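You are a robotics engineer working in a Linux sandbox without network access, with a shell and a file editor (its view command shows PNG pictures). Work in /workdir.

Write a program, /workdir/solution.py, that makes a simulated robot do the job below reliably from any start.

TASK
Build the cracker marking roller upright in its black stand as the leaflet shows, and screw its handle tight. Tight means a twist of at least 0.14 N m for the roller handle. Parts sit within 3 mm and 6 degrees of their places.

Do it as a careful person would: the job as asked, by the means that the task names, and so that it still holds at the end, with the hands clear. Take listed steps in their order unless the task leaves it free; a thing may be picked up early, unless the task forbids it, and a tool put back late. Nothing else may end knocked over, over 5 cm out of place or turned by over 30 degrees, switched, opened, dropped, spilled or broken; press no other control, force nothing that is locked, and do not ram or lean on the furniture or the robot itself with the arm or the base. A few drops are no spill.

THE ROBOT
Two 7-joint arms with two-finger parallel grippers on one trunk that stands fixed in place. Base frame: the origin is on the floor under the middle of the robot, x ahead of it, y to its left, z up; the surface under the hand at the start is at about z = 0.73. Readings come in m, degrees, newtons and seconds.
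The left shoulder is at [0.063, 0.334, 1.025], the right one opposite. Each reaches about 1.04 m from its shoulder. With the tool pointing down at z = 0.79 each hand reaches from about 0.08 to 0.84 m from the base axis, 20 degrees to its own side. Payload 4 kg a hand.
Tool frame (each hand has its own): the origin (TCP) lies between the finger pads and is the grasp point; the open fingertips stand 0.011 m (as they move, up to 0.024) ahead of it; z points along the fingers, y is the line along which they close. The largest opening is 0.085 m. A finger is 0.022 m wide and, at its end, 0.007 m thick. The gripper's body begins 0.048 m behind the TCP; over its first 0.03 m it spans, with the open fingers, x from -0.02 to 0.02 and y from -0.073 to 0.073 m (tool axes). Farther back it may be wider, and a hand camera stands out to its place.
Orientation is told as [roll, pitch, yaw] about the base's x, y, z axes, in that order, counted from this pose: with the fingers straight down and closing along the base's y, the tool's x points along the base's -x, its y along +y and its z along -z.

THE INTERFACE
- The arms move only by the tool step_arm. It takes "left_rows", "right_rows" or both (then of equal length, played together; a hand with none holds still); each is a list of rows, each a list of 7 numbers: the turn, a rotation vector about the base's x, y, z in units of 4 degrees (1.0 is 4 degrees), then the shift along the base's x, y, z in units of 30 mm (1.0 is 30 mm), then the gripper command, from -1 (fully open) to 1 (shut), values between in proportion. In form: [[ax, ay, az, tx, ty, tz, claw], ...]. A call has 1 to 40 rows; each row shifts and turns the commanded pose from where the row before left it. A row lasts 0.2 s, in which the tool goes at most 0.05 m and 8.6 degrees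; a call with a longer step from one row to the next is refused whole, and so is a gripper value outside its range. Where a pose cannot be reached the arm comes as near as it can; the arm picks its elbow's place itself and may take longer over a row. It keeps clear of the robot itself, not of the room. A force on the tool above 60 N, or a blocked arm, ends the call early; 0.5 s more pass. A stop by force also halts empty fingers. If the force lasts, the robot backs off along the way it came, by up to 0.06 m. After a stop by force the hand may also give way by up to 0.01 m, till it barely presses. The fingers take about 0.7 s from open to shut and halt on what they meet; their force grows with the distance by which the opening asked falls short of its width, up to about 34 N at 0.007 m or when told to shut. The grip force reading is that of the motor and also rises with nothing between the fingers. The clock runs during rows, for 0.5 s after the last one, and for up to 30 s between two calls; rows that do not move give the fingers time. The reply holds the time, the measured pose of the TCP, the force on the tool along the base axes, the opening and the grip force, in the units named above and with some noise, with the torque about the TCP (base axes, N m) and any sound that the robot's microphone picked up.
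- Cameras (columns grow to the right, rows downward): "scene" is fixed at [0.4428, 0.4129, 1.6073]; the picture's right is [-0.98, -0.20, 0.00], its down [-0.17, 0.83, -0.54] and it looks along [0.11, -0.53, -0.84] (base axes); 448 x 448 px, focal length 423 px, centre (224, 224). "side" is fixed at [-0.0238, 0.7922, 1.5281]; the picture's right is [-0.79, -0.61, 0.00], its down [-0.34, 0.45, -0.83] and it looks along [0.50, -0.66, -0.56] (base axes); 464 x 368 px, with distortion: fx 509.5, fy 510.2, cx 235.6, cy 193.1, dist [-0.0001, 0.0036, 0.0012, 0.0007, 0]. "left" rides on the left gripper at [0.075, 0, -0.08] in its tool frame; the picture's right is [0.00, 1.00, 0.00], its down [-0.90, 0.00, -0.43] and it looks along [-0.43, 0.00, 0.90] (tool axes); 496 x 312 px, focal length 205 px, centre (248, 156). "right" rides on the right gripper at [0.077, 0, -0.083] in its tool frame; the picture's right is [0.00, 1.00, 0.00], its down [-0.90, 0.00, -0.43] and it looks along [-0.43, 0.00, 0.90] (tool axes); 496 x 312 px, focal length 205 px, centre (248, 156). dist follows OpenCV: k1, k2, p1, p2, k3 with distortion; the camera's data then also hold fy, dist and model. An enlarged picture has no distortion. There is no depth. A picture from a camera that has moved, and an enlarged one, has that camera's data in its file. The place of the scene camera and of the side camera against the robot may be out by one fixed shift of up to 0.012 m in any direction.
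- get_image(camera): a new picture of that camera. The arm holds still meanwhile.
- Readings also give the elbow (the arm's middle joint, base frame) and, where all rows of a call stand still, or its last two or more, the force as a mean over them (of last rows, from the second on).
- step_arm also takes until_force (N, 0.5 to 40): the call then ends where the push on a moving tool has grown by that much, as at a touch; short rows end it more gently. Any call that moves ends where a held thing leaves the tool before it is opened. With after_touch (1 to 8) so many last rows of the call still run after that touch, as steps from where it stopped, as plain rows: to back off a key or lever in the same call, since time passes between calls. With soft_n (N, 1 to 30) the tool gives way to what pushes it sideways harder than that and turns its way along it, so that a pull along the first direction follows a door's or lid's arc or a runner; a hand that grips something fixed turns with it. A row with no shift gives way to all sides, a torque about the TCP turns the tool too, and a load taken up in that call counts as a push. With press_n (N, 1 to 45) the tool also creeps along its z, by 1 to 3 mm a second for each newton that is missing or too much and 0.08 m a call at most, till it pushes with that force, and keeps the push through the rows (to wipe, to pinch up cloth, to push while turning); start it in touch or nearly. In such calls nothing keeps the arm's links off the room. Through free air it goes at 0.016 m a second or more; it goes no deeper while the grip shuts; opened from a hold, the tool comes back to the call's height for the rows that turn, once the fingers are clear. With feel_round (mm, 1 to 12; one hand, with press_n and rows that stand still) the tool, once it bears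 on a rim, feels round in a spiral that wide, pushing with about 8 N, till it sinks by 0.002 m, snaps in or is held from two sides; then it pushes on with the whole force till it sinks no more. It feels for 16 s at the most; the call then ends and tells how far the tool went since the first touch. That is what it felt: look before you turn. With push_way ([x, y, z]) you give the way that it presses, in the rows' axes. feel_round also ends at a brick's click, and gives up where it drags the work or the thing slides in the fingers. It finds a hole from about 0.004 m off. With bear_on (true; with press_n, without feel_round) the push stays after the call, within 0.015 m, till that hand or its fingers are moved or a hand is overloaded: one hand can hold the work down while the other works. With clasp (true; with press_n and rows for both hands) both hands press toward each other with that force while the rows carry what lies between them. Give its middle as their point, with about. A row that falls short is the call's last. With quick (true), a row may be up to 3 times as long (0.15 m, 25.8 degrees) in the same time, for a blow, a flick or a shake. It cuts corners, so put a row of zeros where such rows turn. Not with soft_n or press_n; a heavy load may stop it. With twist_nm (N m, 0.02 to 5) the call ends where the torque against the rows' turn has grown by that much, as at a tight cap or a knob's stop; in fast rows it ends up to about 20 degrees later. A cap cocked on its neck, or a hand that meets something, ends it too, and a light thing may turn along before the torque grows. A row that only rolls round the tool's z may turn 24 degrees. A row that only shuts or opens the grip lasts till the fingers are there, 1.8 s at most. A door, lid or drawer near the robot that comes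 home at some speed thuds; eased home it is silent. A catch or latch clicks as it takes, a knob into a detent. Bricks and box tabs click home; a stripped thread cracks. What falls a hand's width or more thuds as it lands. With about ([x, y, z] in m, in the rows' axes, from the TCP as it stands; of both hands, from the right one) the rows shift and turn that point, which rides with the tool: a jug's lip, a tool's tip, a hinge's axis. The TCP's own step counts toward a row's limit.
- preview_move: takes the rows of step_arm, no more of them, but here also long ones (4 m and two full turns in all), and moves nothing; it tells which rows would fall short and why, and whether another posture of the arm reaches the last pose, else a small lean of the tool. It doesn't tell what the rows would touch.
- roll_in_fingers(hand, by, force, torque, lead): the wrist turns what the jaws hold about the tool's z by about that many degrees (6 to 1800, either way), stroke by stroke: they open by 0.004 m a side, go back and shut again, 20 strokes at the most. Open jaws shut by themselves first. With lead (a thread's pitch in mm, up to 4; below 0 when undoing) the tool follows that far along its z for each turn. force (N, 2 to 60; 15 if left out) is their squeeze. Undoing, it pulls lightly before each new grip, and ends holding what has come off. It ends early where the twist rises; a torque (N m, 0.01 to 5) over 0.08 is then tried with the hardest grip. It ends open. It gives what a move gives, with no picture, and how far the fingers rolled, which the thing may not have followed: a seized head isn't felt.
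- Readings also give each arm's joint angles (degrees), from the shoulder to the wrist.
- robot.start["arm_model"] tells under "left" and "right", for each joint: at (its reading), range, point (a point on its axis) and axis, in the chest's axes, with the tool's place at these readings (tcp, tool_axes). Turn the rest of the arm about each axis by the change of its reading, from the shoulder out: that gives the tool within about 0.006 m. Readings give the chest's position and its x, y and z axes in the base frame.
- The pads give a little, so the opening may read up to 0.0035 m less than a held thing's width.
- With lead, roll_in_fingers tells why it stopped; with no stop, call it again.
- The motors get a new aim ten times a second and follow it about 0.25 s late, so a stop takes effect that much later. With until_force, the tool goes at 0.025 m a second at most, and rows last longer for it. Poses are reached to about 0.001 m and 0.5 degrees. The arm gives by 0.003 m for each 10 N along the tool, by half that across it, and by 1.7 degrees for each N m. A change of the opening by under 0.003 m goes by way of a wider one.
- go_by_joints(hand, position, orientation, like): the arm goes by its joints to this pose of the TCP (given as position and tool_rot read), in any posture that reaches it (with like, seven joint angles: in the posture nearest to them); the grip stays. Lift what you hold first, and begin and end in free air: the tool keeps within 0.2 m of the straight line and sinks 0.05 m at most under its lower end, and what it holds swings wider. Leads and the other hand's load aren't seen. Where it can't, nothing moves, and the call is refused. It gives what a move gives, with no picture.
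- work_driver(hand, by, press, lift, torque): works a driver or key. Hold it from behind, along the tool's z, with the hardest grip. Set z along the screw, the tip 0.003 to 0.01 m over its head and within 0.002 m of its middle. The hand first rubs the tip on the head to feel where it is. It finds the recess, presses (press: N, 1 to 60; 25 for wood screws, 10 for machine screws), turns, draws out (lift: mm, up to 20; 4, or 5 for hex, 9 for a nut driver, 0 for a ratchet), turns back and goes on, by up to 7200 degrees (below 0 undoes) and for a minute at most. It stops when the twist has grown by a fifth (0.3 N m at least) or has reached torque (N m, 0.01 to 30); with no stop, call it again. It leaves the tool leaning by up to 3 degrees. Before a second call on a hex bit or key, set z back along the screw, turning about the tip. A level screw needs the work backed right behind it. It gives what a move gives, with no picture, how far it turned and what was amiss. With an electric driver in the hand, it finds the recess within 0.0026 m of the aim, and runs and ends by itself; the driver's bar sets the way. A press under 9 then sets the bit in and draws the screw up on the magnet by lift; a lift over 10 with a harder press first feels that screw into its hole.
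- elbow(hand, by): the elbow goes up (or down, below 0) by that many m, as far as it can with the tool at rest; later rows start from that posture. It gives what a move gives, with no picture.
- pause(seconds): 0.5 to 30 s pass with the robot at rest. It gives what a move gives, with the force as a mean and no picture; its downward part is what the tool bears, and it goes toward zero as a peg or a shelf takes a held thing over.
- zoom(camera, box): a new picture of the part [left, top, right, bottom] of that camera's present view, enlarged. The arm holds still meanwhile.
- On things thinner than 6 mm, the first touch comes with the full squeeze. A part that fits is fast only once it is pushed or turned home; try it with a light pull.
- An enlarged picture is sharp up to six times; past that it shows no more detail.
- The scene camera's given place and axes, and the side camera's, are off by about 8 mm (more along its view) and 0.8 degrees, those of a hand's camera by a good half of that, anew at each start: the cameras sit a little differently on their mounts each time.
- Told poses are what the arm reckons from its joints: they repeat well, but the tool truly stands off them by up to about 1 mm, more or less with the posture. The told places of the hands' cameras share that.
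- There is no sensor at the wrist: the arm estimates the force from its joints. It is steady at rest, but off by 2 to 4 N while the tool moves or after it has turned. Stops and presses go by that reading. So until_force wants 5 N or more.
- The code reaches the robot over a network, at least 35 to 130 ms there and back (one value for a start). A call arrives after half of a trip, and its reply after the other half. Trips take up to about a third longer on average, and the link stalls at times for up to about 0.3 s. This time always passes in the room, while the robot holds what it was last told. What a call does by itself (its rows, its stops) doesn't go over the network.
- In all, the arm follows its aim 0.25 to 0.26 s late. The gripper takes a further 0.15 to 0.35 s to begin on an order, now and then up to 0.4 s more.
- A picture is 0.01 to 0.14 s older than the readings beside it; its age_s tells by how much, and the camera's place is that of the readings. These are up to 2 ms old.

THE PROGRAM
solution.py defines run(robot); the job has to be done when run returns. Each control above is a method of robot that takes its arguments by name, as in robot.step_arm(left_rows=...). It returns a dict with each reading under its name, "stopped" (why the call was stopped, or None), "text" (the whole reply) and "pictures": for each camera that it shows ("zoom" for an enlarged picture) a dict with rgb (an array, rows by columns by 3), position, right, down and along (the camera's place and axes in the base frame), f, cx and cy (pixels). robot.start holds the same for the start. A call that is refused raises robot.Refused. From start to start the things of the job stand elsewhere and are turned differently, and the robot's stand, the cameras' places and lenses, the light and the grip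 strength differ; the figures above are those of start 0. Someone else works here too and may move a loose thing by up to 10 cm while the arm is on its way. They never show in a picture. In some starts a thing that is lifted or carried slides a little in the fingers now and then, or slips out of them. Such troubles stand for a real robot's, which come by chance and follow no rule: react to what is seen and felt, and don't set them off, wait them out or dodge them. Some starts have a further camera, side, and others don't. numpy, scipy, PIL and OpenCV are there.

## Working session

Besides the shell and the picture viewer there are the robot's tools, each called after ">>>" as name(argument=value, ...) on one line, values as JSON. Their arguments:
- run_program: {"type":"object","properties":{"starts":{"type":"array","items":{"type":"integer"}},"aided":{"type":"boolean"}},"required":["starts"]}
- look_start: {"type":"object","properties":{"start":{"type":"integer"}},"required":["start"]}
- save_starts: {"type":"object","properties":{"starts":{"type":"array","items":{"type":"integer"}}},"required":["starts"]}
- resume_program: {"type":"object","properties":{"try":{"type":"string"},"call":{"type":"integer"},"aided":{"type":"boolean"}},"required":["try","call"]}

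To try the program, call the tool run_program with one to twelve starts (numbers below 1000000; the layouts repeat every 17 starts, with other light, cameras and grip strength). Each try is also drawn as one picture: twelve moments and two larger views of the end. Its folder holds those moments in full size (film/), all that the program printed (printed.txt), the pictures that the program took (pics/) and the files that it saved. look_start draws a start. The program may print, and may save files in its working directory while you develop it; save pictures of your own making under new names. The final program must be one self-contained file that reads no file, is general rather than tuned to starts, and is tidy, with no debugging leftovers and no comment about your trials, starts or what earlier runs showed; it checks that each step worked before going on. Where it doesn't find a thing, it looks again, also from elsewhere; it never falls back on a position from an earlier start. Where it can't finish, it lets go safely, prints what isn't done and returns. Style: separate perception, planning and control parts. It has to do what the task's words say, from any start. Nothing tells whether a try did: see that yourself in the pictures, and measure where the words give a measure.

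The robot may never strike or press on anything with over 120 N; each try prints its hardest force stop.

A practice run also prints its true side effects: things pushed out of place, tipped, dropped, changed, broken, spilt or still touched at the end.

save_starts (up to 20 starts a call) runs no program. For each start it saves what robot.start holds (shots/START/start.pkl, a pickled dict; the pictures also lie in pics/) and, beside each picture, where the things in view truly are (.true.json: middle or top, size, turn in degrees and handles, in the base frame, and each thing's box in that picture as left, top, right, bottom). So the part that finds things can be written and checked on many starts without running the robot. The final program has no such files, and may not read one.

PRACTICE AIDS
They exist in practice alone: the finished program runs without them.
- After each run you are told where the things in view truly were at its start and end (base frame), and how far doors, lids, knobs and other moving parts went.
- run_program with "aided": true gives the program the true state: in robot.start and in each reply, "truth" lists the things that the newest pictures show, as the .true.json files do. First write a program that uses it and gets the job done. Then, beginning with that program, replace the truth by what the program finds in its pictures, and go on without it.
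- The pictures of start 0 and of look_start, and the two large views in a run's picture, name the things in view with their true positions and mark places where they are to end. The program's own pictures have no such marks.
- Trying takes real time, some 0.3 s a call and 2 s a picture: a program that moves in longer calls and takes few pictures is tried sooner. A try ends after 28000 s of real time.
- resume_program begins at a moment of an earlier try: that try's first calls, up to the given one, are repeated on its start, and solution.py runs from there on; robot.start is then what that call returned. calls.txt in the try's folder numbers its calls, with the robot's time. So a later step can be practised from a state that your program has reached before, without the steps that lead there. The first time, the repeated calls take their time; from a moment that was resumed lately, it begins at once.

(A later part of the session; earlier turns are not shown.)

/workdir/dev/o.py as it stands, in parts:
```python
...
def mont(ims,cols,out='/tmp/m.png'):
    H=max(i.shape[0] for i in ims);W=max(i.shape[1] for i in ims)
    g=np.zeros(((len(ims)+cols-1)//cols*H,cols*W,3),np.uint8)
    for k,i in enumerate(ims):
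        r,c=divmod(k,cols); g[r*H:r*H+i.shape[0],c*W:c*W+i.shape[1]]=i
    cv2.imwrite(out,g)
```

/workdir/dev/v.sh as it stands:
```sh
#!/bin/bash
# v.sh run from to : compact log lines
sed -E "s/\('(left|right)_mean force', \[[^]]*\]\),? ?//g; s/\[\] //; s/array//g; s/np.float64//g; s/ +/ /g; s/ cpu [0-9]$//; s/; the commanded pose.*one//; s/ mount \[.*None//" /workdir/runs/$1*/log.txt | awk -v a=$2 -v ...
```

```bash
cd /workdir && grep -E '^(#|!|>|REF)|STOP' runs/021_start22/log.txt | grep -v '^#    ' | cut -c1-220 | head -40; echo; grep -E '^(#|!|>|REF)|STOP' runs/021_start19/log.txt | grep -v '^#    ' | cut -c1-200 | head -50
```

```text
> follow_route right cost -1.5 lean None at [ 0.42 -0.43  1.  ] z [ 0.3  -0.17 -0.94] J [-12   0  -2 120  10  42 -26] cpu 0
> follow_route left cost 0.3 lean None at [0.496 0.15  1.067] z [ 0.42 -0.   -0.91] J [ 28   8  -2 100  16  52 -38] cpu 0
> follow_route left cost 0.5 lean None at [0.602 0.271 1.067] z [-0.   -0.42 -0.91] J [-11  34  -7  61 -21  88  97] cpu 0
> follow_route left cost -2.4 lean None at [0.34 0.5  1.  ] z [ 0.  0. -1.] J [-32   6  -1 109   0  65  61] cpu 0
> follow_route right cost 0.1 lean None at [ 0.496 -0.25   1.068] z [ 0.42 -0.   -0.91] J [ 11   2  -4 106   8  48 -19] cpu 0
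> follow_route right cost 0.6 lean None at [ 0.546 -0.121  1.068] z [ 0.18 -0.38 -0.91] J [  42   33    9   63   20   89 -100] cpu 0
# calib left [0.7 4.6 6.7] [ 0.59 -0.04 -0.12]
# calib right [ 4.   5.7 -2.5] [ 0.22  0.19 -0.41]
# 001_read_survey 10 of 11 board [ 0.5838 -0.0476  0.735 ] stand [0.6875 0.0393 0.76  ] leaflet [ 0.8478 -0.2629  0.73  ]
> follow_route right cost -1.4 lean None at [ 0.42 -0.36  1.  ] z [ 0.3  -0.17 -0.94] J [  4  -1   0 120  16  45 -44] cpu 0
> follow_route left cost 0.2 lean None at [0.501 0.152 1.093] z [ 0.42 -0.   -0.91] J [ 30   7   0  96  15  56 -36] cpu 0
> follow_route left cost 0.5 lean None at [0.61  0.275 1.093] z [-0.   -0.42 -0.91] J [-13  36 -12  54 -18  92  93] cpu 0
> follow_route left cost -2.4 lean None at [0.34 0.5  1.  ] z [ 0.  0. -1.] J [-32   6  -1 109   0  65  61] cpu 0
> follow_route right cost 0.1 lean None at [ 0.499 -0.244  1.083] z [ 0.42 -0.   -0.91] J [ 16   2   1 103   8  51 -19] cpu 0
> follow_route right cost 0.6 lean None at [ 0.557 -0.114  1.083] z [ 0.18 -0.38 -0.91] J [ 43  35  12  57  18  92 -97] cpu 0
# 002_read_survey 10 of 11 board [ 0.5838 -0.0476  0.735 ] stand [0.6876 0.0395 0.76  ] leaflet [ 0.8478 -0.2629  0.73  ]
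> follow_route right cost -1.4 lean None at [ 0.42 -0.36  1.  ] z [ 0.3  -0.17 -0.94] J [  4  -1   0 120  16  45 -44] cpu 0
> follow_route left cost 0.2 lean None at [0.479 0.127 1.087] z [ 0.42 -0.   -0.91] J [ 32   7  -3  97  17  57 -42] cpu 0
> follow_route left cost 0.4 lean None at [0.587 0.251 1.087] z [-0.   -0.42 -0.91] J [ -8  31  -5  62 -22  89  95] cpu 0
> follow_route left cost -2.4 lean None at [0.34 0.5  1.  ] z [ 0.  0. -1.] J [-32   6  -1 109   0  65  61] cpu 0
> follow_route right cost 0.1 lean None at [ 0.477 -0.268  1.078] z [ 0.42 -0.   -0.91] J [ 14  -1   2 107   7  50 -15] cpu 0
> follow_route right cost 0.6 lean None at [ 0.534 -0.138  1.078] z [ 0.18 -0.38 -0.91] J [ 42  30  10  66  20  88 -99] cpu 0
# 003_read_survey 10 of 11 board [ 0.5838 -0.0476  0.735 ] stand [0.6876 0.0395 0.76  ] leaflet [ 0.8478 -0.2629  0.73  ]
> rank_grasps [('r', 70, 2.4), ('r', 70, 2.4), ('r', 70, 2.5), ('r', 70, 2.6), ('r', 62, 2.6)] cpu 0
> follow_route right cost 2.4 lean 70 at [ 0.483 -0.012  0.828] z [ 0.    0.34 -0.94] J [ 27  39   1 100 -32  37 -92] cpu 0
# 004_see_again axle [0.84, 0.84] (array([0.4824, 0.0132, 0.7517]), 'moved', array([-0.9,  0.3, -0.3]), 'tilt', 90, 90)
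> feel left 1.1 cpu 0
# 005_see_held axle [0.65, 0.7] ('moved', array([ 2. ,  0.6, -3.5]), 'turned', array([0. , 0.4, 0.1]))
REFUSED go_by_joints it found no way there; nothing moved
!! With the axle: the robot refused a move of the right arm (it found no way there; nothing moved).
> follow_route right cost -1.4 lean None at [ 0.42 -0.43  1.  ] z [ 0.3  -0.17 -0.94] J [ -6   0   4 120  10  42 -26] cpu 0
> follow_route left cost 0.2 lean None at [0.485 0.153 1.073] z [ 0.42 -0.   -0.91] J [ 27   6  -4 101  16  53 -39] cpu 0
> follow_route left cost 0.5 lean None at [0.594 0.276 1.073] z [-0.   -0.42 -0.91] J [-11  33  -6  62 -22  88  97] cpu 0
> follow_route left cost -2.4 lean None at [0.34 0.5  1.  ] z [ 0.  0. -1.] J [-32   6  -1 109   0  65  61] cpu 0
> follow_route right cost 0.3 lean None at [ 0.484 -0.243  1.063] z [ 0.42 -0.   -0.91] J [ 12   1  -4 108   9  47 -21] cpu 0
> follow_route right cost 1.2 lean None at [ 0.541 -0.113  1.063] z [ 0.18 -0.38 -0.91] J [  43   33    9   63   20   89 -101] cpu 0
# 006_read_survey 10 of 10 board [ 0.5838 -0.0476  0.735 ] stand [0.6876 0.0393 0.76  ] leaflet [ 0.8478 -0.2629  0.73  ]
> follow_route right cost 2.1 lean None at [0.598 0.064 0.852] z [ 0.9  -0.25 -0.35] J [  63   61    4   87   88   63 -145] cpu 0
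# 007_see_seat True [0.6] stand [0.685 0.039 0.76 ] axle [ 0.  0. 16.] tip [0.685 0.039 0.946] [0. 0.]
# 008_see_held axle [0.71, 0.76] ('moved', array([ 1.2,  0.7, -5.2]), 'turned', array([-0.3, -4.8, -0.9]))

> follow_route right cost -1.5 lean None at [ 0.42 -0.43  1.  ] z [ 0.3  -0.17 -0.94] J [ -6   0   4 120  10  42 -26] cpu 0
> follow_route left cost 0.3 lean None at [0.383 0.121 1.067] z [ 0.42 -0.   -0.91] J [ 33  -2 -13 110  21  56 -56] cpu 0
> follow_route left cost 0.5 lean None at [0.488 0.243 1.067] z [-0.   -0.42 -0.91] J [ -9  18  -4  87 -24  79 101] cpu 0
> follow_route left cost -2.5 lean None at [0.34 0.5  1.  ] z [ 0.  0. -1.] J [-32   6  -1 109   0  65  61] cpu 0
> follow_route right cost 0.3 lean None at [ 0.386 -0.251  1.068] z [ 0.41 -0.09 -0.91] J [ 16 -10  -9 117  16  54 -45] cpu 0
> follow_route right cost 0.6 lean None at [ 0.433 -0.15   1.068] z [ 0.18 -0.38 -0.91] J [  45   18    2   86   23   84 -111] cpu 0
# calib left [-0.4  2.   2.3] [0.15 0.14 0.18]
# calib right [-0.  -5.3 -7.7] [-0.62  0.22 -0.14]
# 001_read_survey 11 of 11 board [ 0.4776 -0.0602  0.735 ] stand [0.4637 0.0092 0.76  ] leaflet [ 0.7356 -0.1583  0.73  ]
> rank_grasps [] cpu 0
> rank_grasps [] cpu 5
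> rank_grasps [('r', 0, 0.6), ('r', 0, 0.6), ('r', 0, 0.6), ('r', 0, 0.6), ('r', 0, 0.6)] cpu 7
> follow_route right cost 0.6 lean 0 at [0.326 0.168 0.821] z [ 0.  0. -1.] J [ 62  47   0  78   0  55 -92] cpu 0
# 002_see_again marking wheel [0.85, 0.83] (array([0.3268, 0.1686, 0.746 ]), 'moved', array([0.5, 0.2, 0. ]), 'tilt', 0, 0)
> feel left 1.1 cpu 0
# 003_see_held marking wheel [0.58, 0.58, 0.41] ('moved', array([ 0.2,  0.1, -0.8]), 'turned', array([-1.6,  0.2,  0. ]))
> follow_route right cost 0.4 lean None at [ 0.577 -0.121  0.821] z [ 0.02  0.02 -1.  ] J [ 25  45   7  82  -7  51 -77] cpu 0
35 t100/158 r step n15 d[  0.4   0.2 -64.2] c1.00 {'until_force': 6.0} [0.5767, -0.1208, 0.7611] w 0.0536 F [-0.2, 0.2, 1.2] Tz -0.02 STOP stopped in row 14 (right hand): the force on the tool changed
36 t101/161 r step n3 d[ 0.2 -0.2 -4.5] c1.00 {'until_force': 6.0} [0.5767, -0.1208, 0.7611] w 0.0536 F [-0.4, -0.1, 1.3] Tz -0.07 STOP stopped in row 3 (right hand): the force on the tool changed by 
> feel left 4.5 cpu 0
> rank_grasps [] cpu 0
> rank_grasps [] cpu 5
> rank_grasps [('r', -20, 0.3), ('r', 0, 0.3), ('r', 0, 0.4), ('r', 0, 0.4), ('r', 0, 0.4)] cpu 7
> follow_route right cost 0.3 lean -20 at [0.516 0.123 0.827] z [-0.09  0.33 -0.94] J [  34   52   -4   70  -20   52 -100] cpu 0
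# 004_see_again short spacer [0.87, 0.86] (array([0.5153, 0.1262, 0.746 ]), 'moved', array([-0.1,  0.4,  0. ]), 'tilt', 0, 0)
> feel left 0.6 cpu 0
# 005_see_held short spacer [0.83, 0.84] ('moved', array([-1.4,  0.1,  0.5]), 'turned', array([-0.3, -0.4,  0.1]))
> follow_route right cost 0.2 lean None at [0.402 0.158 0.827] z [-0.25  0.22 -0.94] J [ 40  52  -9  71 -14  60 -79] cpu 0
51 t140/211 r step n15 d[  0.1  -0.8 -63.6] c1.00 {'until_force': 6.0} [0.4027, 0.1575, 0.766] w 0.0335 F [0.2, 1.4, 1.3] Tz 0.23 STOP stopped in row 14 (right hand): the force on the tool changed by 
> feel left 3.4 cpu 0
> rank_grasps [] cpu 0
> rank_grasps [] cpu 5
> rank_grasps [('r', -20, 0.5), ('r', -20, 0.5), ('r', -20, 0.5), ('r', -20, 0.6), ('r', -20, 0.6)] cpu 7
> follow_route right cost 0.5 lean -20 at [0.402 0.159 0.826] z [-0.3   0.17 -0.94] J [ 41  55  -9  65 -14  66 -70] cpu 0
# 006_see_again short spacer [0.87, 0.87] (array([0.4006, 0.159 , 0.746 ]), 'moved', array([ 1. , -1.2,  0.7]), 'tilt', 0, 0)
> feel left 0.6 cpu 0
# 007_see_held short spacer [0.84, 0.84] ('moved', array([-1.3,  0.1,  0.6]), 'turned', array([ 0.1, -0.5, -0. ]))
> follow_route right cost 0.3 lean None at [0.58  0.135 0.827] z [-0.06  0.33 -0.94] J [  34   59    0   54  -21   61 -104] cpu 0
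> feel left 3.7 cpu 0
> rank_grasps [] cpu 0
> rank_grasps [] cpu 5
> rank_grasps [('r', -20, 0.5), ('r', -20, 0.5), ('r', 0, 0.5), ('r', -20, 0.5), ('r', -20, 0.5)] cpu 7
> follow_route right cost 0.5 lean -20 at [ 0.578 -0.122  0.824] z [-0.24  0.24 -0.94] J [ 14  53   3  67 -20  72 -49] cpu 0
# 008_see_again marking wheel [0.85, 0.84] (array([ 0.5771, -0.121 ,  0.746 ]), 'moved', array([ 0.1, -0.2, -0.5]), 'tilt', 0, 0)
> feel left 0.3 cpu 0
# 009_see_held marking wheel [0.77, 0.78] ('moved', array([ 0.1,  0. , -0.1]), 'turned', array([-1.1,  0.2,  0.4]))
> follow_route right cost 0.4 lean None at [0.46  0.159 0.824] z [-0.25  0.24 -0.94] J [ 39  57  -3  60 -19  67 -73] cpu 0
81 t218/322 r step n15 d[ -0.5  -0.1 -63.1] c1.00 {'until_force': 6.0} [0.4608, 0.1586, 0.764] w 0.0524 F [1.0, -0.4, 1.0] Tz 0.05 STOP stopped in row 14 (right hand): the force on the tool changed by
82 t219/325 r step n3 d[-0.3 -0.1 -4.1] c1.00 {'until_force': 6.0} [0.4608, 0.1586, 0.764] w 0.0524 F [0.1, -0.9, 0.2] Tz -0.04 STOP stopped in row 3 (right hand): the force on the tool changed by as 
> feel left 4.1 cpu 0
```

```bash
cd /workdir && cat dev/o.py; dev/v.sh 021_start22 40 130 210 | grep -v '^#    ' | grep -vE 'zoom' | sed -n 1,75p
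```

```text
"""offline helpers on a run's ov/*.pkl"""
import sys,glob,pickle,time,json,os
sys.path.insert(0,'/workdir/dev')
import sol
from sol import *
import importlib.util
np.set_printoptions(precision=4,suppress=True,linewidth=200)
def fat(x):
    if isinstance(x,Picture):
        if x.log is None:
            c=x.colour; x.rgb=x.rgb.astype(np.float32); x.log=np.log(x.rgb+10); x.colour=(x.log@x.TO_COLOUR.T).astype(np.float32); x.colour+=c-x.colour[0,0]
            x.hidden_beyond=x.hidden_beyond.astype(np.float32)
    elif isinstance(x,(list,tuple)): [fat(v) for v in x]
    elif isinstance(x,dict): [fat(v) for v in x.values()]
    return x
def ld(f): return fat(pickle.load(open(f,'rb')))
def ov(run,pat='*'): return sorted(glob.glob('/workdir/runs/%s*/ov/%s.pkl'%(run,pat)))
def mm(v): return np.round(np.asarray(v)*1000,1)
def draw(pic,items,scale=1,text=None):
    im=cv2.resize(pic.rgb[...,::-1].astype(np.uint8),None,fx=scale,fy=scale,interpolation=cv2.INTER_CUBIC)
    for shape,pose in items:
        sp=pic.eye.inverse()@pose; P,T,Wt=edges_in_view(shape,sp); seen=sp.apply(P)
        for (u,v),ok in zip((pic.pixels(seen)+0.5)*scale-0.5,pic.shows(seen)):
            if abs(u)<5000 and abs(v)<5000: cv2.circle(im,(int(u*8),int(v*8)),7,(255,0,255) if ok else (255,255,0),-1,cv2.LINE_AA,3)
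    if text: cv2.putText(im,text,(3,14),0,0.45,(0,255,255),1)
    return im
def mont(ims,cols,out='/tmp/m.png'):
    H=max(i.shape[0] for i in ims);W=max(i.shape[1] for i in ims)
    g=np.zeros(((len(ims)+cols-1)//cols*H,cols*W,3),np.uint8)
    for k,i in enumerate(ims):
        r,c=divmod(k,cols); g[r*H:r*H+i.shape[0],c*W:c*W+i.shape[1]]=i
    cv2.imwrite(out,g)
40 t125/172 r step n3 d[-0.3 0. -0.2] c-1.00 [0.4202, -0.36, 1.0002] w 0.0852 F [-3.2, 0.1, -2.0] Tz -0.02 
> follow_route right cost -1.4 lean None at [ 0.42 -0.36 1. ] z [ 0.3 -0.17 -0.94] J [ 4 -1 0 120 16 45 -44]
41 t131/177 l go_b [0.4783, 0.1271, 1.0873] w 0.0852 F [-1.6, -0.2, 2.5] Tz 0.18 ('J', [29, 7, -7, 97, 18, 57, -43])
42 t132/178 l step n3 d[ 0.5 0.2 -0. ] c-1.00 [0.4784, 0.1274, 1.0873] w 0.0852 F [-1.3, 0.0, 2.8] Tz 0.17 
> follow_route left cost 0.2 lean None at [0.479 0.127 1.087] z [ 0.42 -0. -0.91] J [ 32 7 -3 97 17 57 -42]
44 t140/185 l go_b [0.5878, 0.2505, 1.087] w 0.0852 F [-3.6, -0.9, 2.1] Tz 0.26 ('J', [-10, 31, -8, 62, -21, 88, 94])
45 t141/186 l step n3 d[-0.4 0.1 0.3] c-1.00 [0.5869, 0.251, 1.0872] w 0.0852 F [-3.2, 0.0, 2.2] Tz 0.25 
> follow_route left cost 0.4 lean None at [0.587 0.251 1.087] z [-0. -0.42 -0.91] J [ -8 31 -5 62 -22 89 95]
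47 t145/190 l go_b [0.3397, 0.4999, 0.9996] w 0.0852 F [-2.5, -0.6, 3.0] Tz 0.2 ('J', [-30, 6, 2, 109, 0, 65, 62])
48 t146/191 l step n3 d[0.3 0.1 0.4] c-1.00 [0.3404, 0.4997, 1.0007] w 0.0852 F [-2.9, -0.3, 1.1] Tz 0.16 
> follow_route left cost -2.4 lean None at [0.34 0.5 1. ] z [ 0. 0. -1.] J [-32 6 -1 109 0 65 61]
49 t148/193 r go_b [0.4774, -0.2677, 1.0777] w 0.0852 F [-4.0, -1.7, -3.4] Tz 0.06 ('J', [15, -1, 3, 107, 7, 50, -15])
50 t149/194 r step n3 d[-0.3 -0.6 -0.2] c-1.00 [0.4768, -0.2686, 1.0776] w 0.0852 F [-3.7, 0.0, -1.6] Tz -0.01 
> follow_route right cost 0.1 lean None at [ 0.477 -0.268 1.078] z [ 0.42 -0. -0.91] J [ 14 -1 2 107 7 50 -15]
52 t155/199 r go_b [0.5342, -0.1384, 1.0778] w 0.0852 F [-3.0, -0.7, -0.8] Tz 0.08 ('J', [42, 30, 10, 66, 20, 88, -99])
53 t156/200 r step n3 d[ 0.1 -0. -0.3] c-1.00 [0.5343, -0.1382, 1.0771] w 0.0852 F [-3.6, -1.3, -1.7] Tz 0.14 
> follow_route right cost 0.6 lean None at [ 0.534 -0.138 1.078] z [ 0.18 -0.38 -0.91] J [ 42 30 10 66 20 88 -99]
# 003_read_survey 10 of 11 board [ 0.5838 -0.0476 0.735 ] stand [0.6876 0.0395 0.76 ] leaflet [ 0.8478 -0.2629 0.73 ]
# axle [0.4833 0.013 0.752 ] 90
# guide ring [0.4141 0.257 0.7438] 18
# guide ring [ 0.6747 -0.1508 0.745 ] 0
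# marking wheel [ 0.5539 -0.2587 0.746 ] 0
# marking wheel [0.4238 0.1326 0.746 ] 0
# long spacer [ 0.5913 -0.4042 0.751 ] 0
# handle [ 0.615 -0.2209 0.77 ] 0
# short spacer [0.5606 0.0607 0.746 ] 0
# short spacer [ 0.4197 -0.3211 0.7435] 38
# long spacer [0.7542 0.2436 0.7497] 27
> rank_grasps [('r', 70, 2.4), ('r', 70, 2.4), ('r', 70, 2.5), ('r', 70, 2.6), ('r', 62, 2.6)]
55 t172/226 r step n3 d[0. 0. 0.] c-0.04 [0.5343, -0.1382, 1.077] w 0.0444 F [-3.8, -0.8, -1.9] Tz 0.16 
56 t176/230 r go_b [0.4832, -0.0122, 0.8276] w 0.0444 F [-0.6, -0.4, -1.4] Tz -0.05 ('J', [26, 39, 0, 100, -31, 37, -92])
57 t177/231 r step n3 d[-0.1 0.5 -0. ] c-0.04 [0.4836, -0.0111, 0.828] w 0.0444 F [-2.4, -1.6, -1.7] Tz -0.13 
> follow_route right cost 2.4 lean 70 at [ 0.483 -0.012 0.828] z [ 0. 0.34 -0.94] J [ 27 39 1 100 -32 37 -92]
# 004_see_again axle [0.84, 0.84] (([0.4824, 0.0132, 0.7517]), 'moved', ([-0.9, 0.3, -0.3]), 'tilt', 90, 90)
59 t178/233 r step n3 d[-1.2 -0.3 -0.7] c-0.04 [0.4821, -0.0116, 0.8269] w 0.0444 F [-1.5, -0.4, -1.8] Tz -0.14 
60 t182/235 r step n14 d[ 0.3 0.2 -59.6] c-0.04 {'until_force': 6.0} [0.4821, -0.0119, 0.7664] w 0.0444 F [-0.6, 0.0, 0.7] Tz 0.2 
> feel left 1.1
61 t183/239 r step n3 d[0. 0. 0.] c1.00 [0.4821, -0.0119, 0.7665] w 0.024 F [-0.5, -0.3, 0.2] Tz 0.22 
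62 t185/241 r step n6 d[ 0.3 0.5 60.8] c1.00 [0.4825, -0.0113, 0.8274] w 0.024 F [-0.2, -0.2, -2.1] Tz 0.02 
# 005_see_held axle [0.65, 0.7] ('moved', ([ 2. , 0.6, -3.5]), 'turned', ([0. , 0.4, 0.1]))
64 t188/246 r go_b [0.4829, -0.0112, 1.0304] w 0.024 F [1.3, -0.9, -1.7] Tz 0.08 ('J', [31, 24, 7, 82, -23, 67, -107])
65 t192/253 r go_b [0.6289, 0.2122, 0.9586] w 0.024 F [-0.8, 1.2, -1.6] Tz -0.18 ('J', [44, 43, 1, 84, -49, -1, -42])
REFUSED go_by_joints it found no way there; nothing moved
!! With the axle: the robot refused a move of the right arm (it found no way there; nothing moved).
66 t198/261 r go_b [0.4202, -0.4302, 1.0003] w 0.024 F [-1.0, 1.0, -0.5] Tz -0.01 ('J', [-2, 0, 8, 120, 10, 42, -26])
67 t199/263 r step n3 d[-0.2 0.2 -0.3] c1.00 [0.4195, -0.4295, 0.9998] w 0.024 F [-2.2, 0.2, -1.9] Tz 0.04 
> follow_route right cost -1.4 lean None at [ 0.42 -0.43 1. ] z [ 0.3 -0.17 -0.94] J [ -6 0 4 120 10 42 -26]
68 t204/270 l go_b [0.4854, 0.1524, 1.0734] w 0.0852 F [-0.9, 0.8, 0.9] Tz -0.05 ('J', [25, 6, -6, 100, 17, 53, -39])
69 t206/271 l step n3 d[-0. 0.1 -0.2] c-1.00 [0.4856, 0.1528, 1.0731] w 0.0852 F [-1.8, 0.5, 1.9] Tz -0.02 
> follow_route left cost 0.2 lean None at [0.485 0.153 1.073] z [ 0.42 -0. -0.91] J [ 27 6 -4 101 16 53 -39]
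71 t214/282 l go_b [0.5939, 0.2756, 1.0732] w 0.0852 F [-1.0, -0.6, 2.3] Tz 0.1 ('J', [-12, 33, -7, 62, -21, 88, 97])
72 t215/283 l step n3 d[0. 0.2 0. ] c-1.00 [0.5938, 0.2758, 1.0733] w 0.0852 F [-0.7, -0.8, 1.6] Tz 0.04 
> follow_route left cost 0.5 lean None at [0.594 0.276 1.073] z [-0. -0.42 -0.91] J [-11 33 -6 62 -22 88 97]
74 t218/290 l go_b [0.3394, 0.5004, 1.0003] w 0.0852 F [-0.6, -0.2, 1.2] Tz 0.06 ('J', [-31, 6, 1, 109, 0, 65, 62])
75 t220/292 l step n3 d[ 0.6 -0.4 -0.3] c-1.00 [0.3405, 0.4998, 0.9993] w 0.0852 F [-0.1, -0.1, 1.3] Tz 0.13 
> follow_route left cost -2.4 lean None at [0.34 0.5 1. ] z [ 0. 0. -1.] J [-32 6 -1 109 0 65 61]
76 t221/294 r go_b [0.4834, -0.2425, 1.0633] w 0.024 F [-1.2, -0.7, -2.4] Tz -0.02 ('J', [11, 1, -5, 108, 10, 48, -22])
77 t222/295 r step n3 d[ 0.2 -0.5 0.2] c1.00 [0.4837, -0.243, 1.0634] w 0.024 F [-1.8, 0.4, -2.7] Tz -0.08 
> follow_route right cost 0.3 lean None at [ 0.484 -0.243 1.063] z [ 0.42 -0. -0.91] J [ 12 1 -4 108 9 47 -21]
79 t228/303 r go_b [0.5408, -0.1134, 1.063] w 0.024 F [-0.9, -1.2, -1.6] Tz 0.06 ('J', [43, 33, 9, 64, 20, 88, -101])
80 t229/304 r step n3 d[0. 0.2 0.5] c1.00 [0.5412, -0.1126, 1.064] w 0.024 F [-0.2, -0.9, -1.8] Tz 0.0 
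> follow_route right cost 1.2 lean None at [ 0.541 -0.113 1.063] z [ 0.18 -0.38 -0.91] J [ 43 33 9 63 20 89 -101]
# 006_read_survey 10 of 10 board [ 0.5838 -0.0476 0.735 ] stand [0.6876 0.0393 0.76 ] leaflet [ 0.8478 -0.2629 0.73 ]
# guide ring [0.4138 0.257 0.743 ] 18
# guide ring [ 0.6746 -0.1512 0.745 ] 0
# marking wheel [ 0.5534 -0.2589 0.746 ] 0
# marking wheel [0.4239 0.1325 0.746 ] 0
# long spacer [ 0.591 -0.4042 0.751 ] 0
# short spacer [0.5605 0.0599 0.746 ] 0
# short spacer [ 0.4187 -0.3216 0.7421] 35
# marking wheel [0.6687 0.2195 0.746 ] 0
# long spacer [0.7546 0.2435 0.7488] 26
# handle [ 0.6835 -0.5424 0.742 ] 90
82 t243/329 r go_b [0.5983, 0.0641, 0.8514] w 0.024 F [-1.1, -2.0, -0.8] Tz 0.28 ('J', [64, 62, 5, 86, 87, 62, -145])
83 t244/330 r step n3 d[-0. 0.1 0.3] c1.00 [0.5983, 0.0638, 0.8519] w 0.024 F [-2.1, -1.0, -1.2] Tz 0.21 
```

```bash
cd /workdir && dev/v.sh 021_start22 82 110 210 | grep -v '^#    ' | grep -vE 'zoom' | sed -n 1,30p; grep -B2 REFUSED runs/021_start22/log.txt runs/021_start0/log.txt | grep go_b | grep -v REF | sed -E 's/.*log.txt-//; s/ F \[.*\(/ (/' | cut -c1-150
```

```text
82 t243/329 r go_b [0.5983, 0.0641, 0.8514] w 0.024 F [-1.1, -2.0, -0.8] Tz 0.28 ('J', [64, 62, 5, 86, 87, 62, -145])
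83 t244/330 r step n3 d[-0. 0.1 0.3] c1.00 [0.5983, 0.0638, 0.8519] w 0.024 F [-2.1, -1.0, -1.2] Tz 0.21 
> follow_route right cost 2.1 lean None at [0.598 0.064 0.852] z [ 0.9 -0.25 -0.35] J [ 63 61 4 87 88 63 -145]
# 007_see_seat True [0.6] stand [0.685 0.039 0.76 ] axle [ 0. 0. 16.] tip [0.685 0.039 0.946] [0. 0.]
85 t246/333 r step n7 d[ 74.6 -20.8 -5.2] c1.00 [0.6726, 0.0438, 0.8472] w 0.024 F [-1.1, -0.4, -0.8] Tz 0.0 
# 008_see_held axle [0.71, 0.76] ('moved', ([ 1.2, 0.7, -5.2]), 'turned', ([-0.3, -4.8, -0.9]))
87 t248/336 r step n3 d[ 3.2 -1.2 -4.2] c1.00 [0.6759, 0.0417, 0.8429] w 0.024 F [-2.1, -0.2, -1.4] Tz 0.08 
88 t249/338 r step n4 d[-0.1 0.9 -9.9] c1.00 [0.6759, 0.0433, 0.8327] w 0.024 F [-2.6, -0.2, -1.6] Tz 0.08 
89 t250/339 r step n3 d[-0.1 -0.7 0.3] c1.00 [0.6756, 0.0423, 0.8339] w 0.024 F [-2.4, 0.1, -2.5] Tz 0.03 
90 t251/341 r step n3 d[ 0.2 0.3 -0.9] c1.00 [0.6755, 0.0425, 0.8328] w 0.024 F [-2.5, -0.2, -1.3] Tz 0.13 
91 t252/344 r step n11 d[ 0.3 0.1 -40.8] c1.00 {'until_force': 6.0} [0.6755, 0.0426, 0.8327] w 0.024 F [-0.2, -0.4, 0.3] Tz 0.1 STOP stopped in row 3 (right hand): the force on the tool changed by as much as wa
> feel left 40.7
92 t254/346 r step n4 d[ 0.3 0. 12.3] c1.00 [0.6756, 0.0431, 0.845] w 0.024 F [0.1, 0.2, -3.3] Tz 0.0 
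93 t256/348 r go_b [0.6755, 0.0436, 1.0302] w 0.024 F [-0.3, 0.9, -2.3] Tz -0.01 ('J', [58, 48, 7, 81, 86, 60, -126])
REFUSED go_by_joints it found no way there; nothing moved
!! With the axle: the robot refused a move of the right arm (it found no way there; nothing moved).
94 t262/356 r go_b [0.4199, -0.3603, 1.0] w 0.024 F [2.8, 0.6, 0.3] Tz 0.02 ('J', [10, -1, 6, 120, 16, 45, -45])
95 t263/358 r step n3 d[0.1 0.3 0. ] c1.00 [0.42, -0.3602, 0.9998] w 0.024 F [2.7, 0.2, 0.4] Tz 0.03 
> follow_route right cost -1.3 lean None at [ 0.42 -0.36 1. ] z [ 0.3 -0.17 -0.94] J [ 4 -1 0 120 16 45 -44]
96 t269/365 l go_b [0.4855, 0.1529, 1.0731] w 0.0852 F [-0.9, -0.5, 2.5] Tz 0.13 ('J', [25, 6, -7, 100, 17, 53, -39])
97 t270/366 l step n3 d[-0.1 -0.4 0.1] c-1.00 [0.485, 0.152, 1.0732] w 0.0852 F [-1.1, 0.8, 2.4] Tz 0.06 
> follow_route left cost 0.2 lean None at [0.485 0.153 1.073] z [ 0.42 -0. -0.91] J [ 27 6 -4 101 16 53 -39]
99 t278/377 l go_b [0.594, 0.2758, 1.0732] w 0.0852 F [-1.1, -1.4, 1.1] Tz 0.26 ('J', [-12, 33, -7, 62, -21, 88, 97])
100 t279/378 l step n3 d[-0.1 0. 0. ] c-1.00 [0.594, 0.2757, 1.0733] w 0.0852 F [-1.3, -1.6, 1.3] Tz 0.27 
> follow_route left cost 0.5 lean None at [0.594 0.276 1.073] z [-0. -0.42 -0.91] J [-12 33 -6 62 -21 88 97]
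102 t283/384 l go_b [0.3401, 0.5004, 1.0003] w 0.0852 F [-3.6, -1.1, 2.1] Tz 0.21 ('J', [-30, 6, 2, 109, 0, 65, 62])
103 t284/385 l step n3 d[-0.1 -0.4 -0.3] c-1.00 [0.3397, 0.4995, 1.0002] w 0.0852 F [-2.7, 0.0, 0.2] Tz 0.21 
> follow_route left cost -2.4 lean None at [0.34 0.5 1. ] z [ 0. 0. -1.] J [-32 6 -1 109 0 65 61]
104 t286/387 r go_b [0.4842, -0.2428, 1.0634] w 0.024 F [0.4, -1.1, -1.0] Tz 0.09 ('J', [16, 1, 0, 108, 9, 48, -21])
105 t287/389 r step n3 d[-0.6 -0.2 0.1] c1.00 [0.483, -0.2436, 1.0634] w 0.024 F [1.0, -0.1, -1.9] Tz -0.06 
64 t188/246 r go_b   [0.4829, -0.0112, 1.0304] w 0.024 ('J', [31, 24, 7, 82, -23, 67, -107])
65 t192/253 r go_b   [0.6289, 0.2122, 0.9586] w 0.024 ('J', [44, 43, 1, 84, -49, -1, -42])
93 t256/348 r go_b   [0.6755, 0.0436, 1.0302] w 0.024 ('J', [58, 48, 7, 81, 86, 60, -126])
121 t321/442 r go_b   [0.6755, 0.0409, 1.0299] w 0.024 ('J', [62, 46, 17, 79, 73, 52, -116])
164 t430/603 r go_b   [0.6774, 0.0415, 1.0305] w 0.024 ('J', [60, 46, 13, 78, 76, 54, -117])
192 t496/710 r go_b   [0.6736, 0.0432, 1.0301] w 0.024 ('J', [66, 50, 20, 83, 84, 56, -132])
221 t564/814 r go_b   [0.6726, 0.0436, 1.0305] w 0.024 ('J', [41, 49, -24, 79, 99, 75, -122])
249 t628/909 r go_b   [0.674, 0.0439, 1.0297] w 0.024 ('J', [60, 50, 10, 82, 90, 62, -132])
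80 t234/352 r go_b   [0.5589, 0.1345, 0.9813] w 0.0239 ('J', [47, 38, 10, 68, -10, 52, -63])
81 t236/355 r go_b   [0.5657, 0.2553, 1.0222] w 0.0239 ('J', [55, 37, 12, 80, -39, 16, -28])
130 t383/566 r go_b   [0.5192, -0.1368, 1.0825] w 0.0239 ('J', [43, 28, 10, 68, 20, 89, -100])
131 t388/575 r go_b   [0.524, 0.2059, 0.887] w 0.0239 ('J', [56, 42, 13, 87, -34, 17, -42])
164 t488/735 r go_b   [0.5475, 0.2394, 1.0448] w 0.0239 ('J', [53, 33, 10, 83, -37, 17, -28])
213 t634/955 r go_b   [0.5473, 0.1091, 0.9931] w 0.0239 ('J', [47, 34, 11, 73, -10, 51, -63])
214 t636/959 r go_b   [0.5623, 0.2324, 1.0291] w 0.0239 ('J', [54, 34, 12, 84, -38, 14, -28])
263 t783/1178 r go_b   [0.5388, 0.0925, 0.9972] w 0.0239 ('J', [48, 32, 11, 77, -9, 50, -63])
264 t786/1182 r go_b   [0.5583, 0.2189, 1.0325] w 0.0239 ('J', [55, 33, 13, 86, -39, 14, -28])
297 t881/1325 r go_b   [0.4962, -0.0959, 1.1192] w 0.0239 ('J', [48, 29, 9, 60, 20, 97, -102])
298 t886/1332 r go_b   [0.4961, 0.2463, 0.8997] w 0.0239 ('J', [58, 43, 12, 84, -33, 21, -43])
```

```bash
cd /workdir && dev/v.sh 021_start22 108 270 190 | grep -E 'see_|until|feel' | cut -c1-170; python3 - <<'E'
exec(open('/workdir/dev/o.py').read())
fs=sorted(glob.glob('runs/021_start22/ov/*see_*.jpg'))
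print([os.path.basename(f) for f in fs])
mont([cv2.imread(f) for f in fs[:6]],3)
E
```

```text
# 010_see_seat True [0.6] stand [0.6857 0.039 0.76 ] axle [ 0. 0. 16.] tip [0.6857 0.039 0.946 ] [0. 0.]
# 011_see_held axle [0.62, 0.71] ('moved', ([ 0.3, -0.4, 2.8]), 'turned', ([0.2, 5.4, 0.4]))
119 t318/438 r step n11 d[ -0.2 0.1 -40.5] c1.00 {'until_force': 6.0} [0.675, 0.0431, 0.8317] w 0.024 F [-0.5, -1.5, 0.6] Tz 0.17 STOP stopped in row 3 (right hand): the 
> feel left 38.1
# 014_see_seat True [0.64] stand [0.6856 0.0391 0.76 ] axle [ 0. 0. 16.] tip [0.6856 0.0391 0.946 ] [0. 0.]
# 015_see_held axle [0.73, 0.77] ('moved', ([ 0.1, -0. , -0.5]), 'turned', ([0. , 0.3, 0. ]))
162 t427/598 r step n11 d[ 0.1 0.3 -41.1] c1.00 {'until_force': 6.0} [0.6749, 0.0431, 0.8317] w 0.024 F [-0.2, -0.8, 0.0] Tz 0.03 STOP stopped in row 3 (right hand): the 
> feel left 38.3
# 017_see_seat True [0.64] stand [0.6858 0.0389 0.76 ] axle [ 0. 0. 16.] tip [0.6858 0.0389 0.946 ] [0. 0.]
# 018_see_held axle [0.73, 0.79] ('moved', ([-2.9, 0.4, -0.5]), 'turned', ([ -0.4, -10.3, -0.8]))
189 t491/702 r step n11 d[ 0.3 -0. -40.9] c1.00 {'until_force': 6.0} [0.6736, 0.0431, 0.8308] w 0.024 F [-0.5, -0.3, 0.6] Tz 0.04 STOP stopped in row 4 (right hand): the 
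190 t492/705 r step n10 d[ 0.3 -0.1 -36.8] c1.00 {'until_force': 6.0} [0.6739, 0.0433, 0.831] w 0.024 F [-0.3, 0.6, 1.6] Tz -0.08 STOP stopped in row 3 (right hand): the 
> feel left 37.0
# 020_see_seat True [0.55] stand [0.6855 0.0392 0.76 ] axle [ 0. 0. 16.] tip [0.6855 0.0392 0.946 ] [0. 0.]
# 021_see_held axle [0.65, 0.73] ('moved', ([ 0.4, -0.6, 3.8]), 'turned', ([0.3, 7.6, 0.8]))
218 t559/807 r step n11 d[ -0.4 -0. -40.8] c1.00 {'until_force': 6.0} [0.6725, 0.0434, 0.8305] w 0.024 F [0.0, 0.0, 0.0] Tz -0.1 STOP stopped in row 4 (right hand): the f
219 t560/809 r step n9 d[ 0.1 -0.1 -34.2] c1.00 {'until_force': 6.0} [0.6724, 0.0434, 0.8305] w 0.024 F [-1.0, -1.5, -1.4] Tz 0.12 STOP stopped in row 3 (right hand): the
> feel left 34.2
# 023_see_seat True [0.62] stand [0.6852 0.0393 0.76 ] axle [ 0. 0. 16.] tip [0.6852 0.0393 0.946 ] [0. 0.]
# 024_see_held axle [0.71, 0.77] ('moved', ([ 0.6, 0.7, -5. ]), 'turned', ([-0.4, -7.8, -0.9]))
247 t625/904 r step n11 d[ 0.5 -0.4 -40.7] c1.00 {'until_force': 6.0} [0.6735, 0.0437, 0.8308] w 0.024 F [-1.1, -0.6, 1.3] Tz 0.02 STOP stopped in row 3 (right hand): the
> feel left 38.1
252 t639/923 r step n15 d[ -0. 0.2 -63.9] c1.00 {'until_force': 6.0} [0.5018, -0.0333, 0.7739] w 0.024 F [0.2, 0.4, 1.0] Tz 0.03 STOP stopped in row 12 (right hand): the 
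253 t640/926 r step n5 d[ -0.1 0. -14.2] c1.00 {'until_force': 6.0} [0.5017, -0.0333, 0.7734] w 0.024 F [-0.6, 0.9, -2.0] Tz 0.02 STOP stopped in row 3 (right hand): the 
> feel left 13.7
['004_see_again.jpg', '005_see_held.jpg', '007_see_seat.jpg', '008_see_held.jpg', '010_see_seat.jpg', '011_see_held.jpg', '014_see_seat.jpg', '015_see_held.jpg', '017_see_seat.jpg', '018_see_held.jpg', '020_see_seat.jpg', '021_see_held.jpg', '023_see_seat.jpg', '024_see_held.jpg']
```

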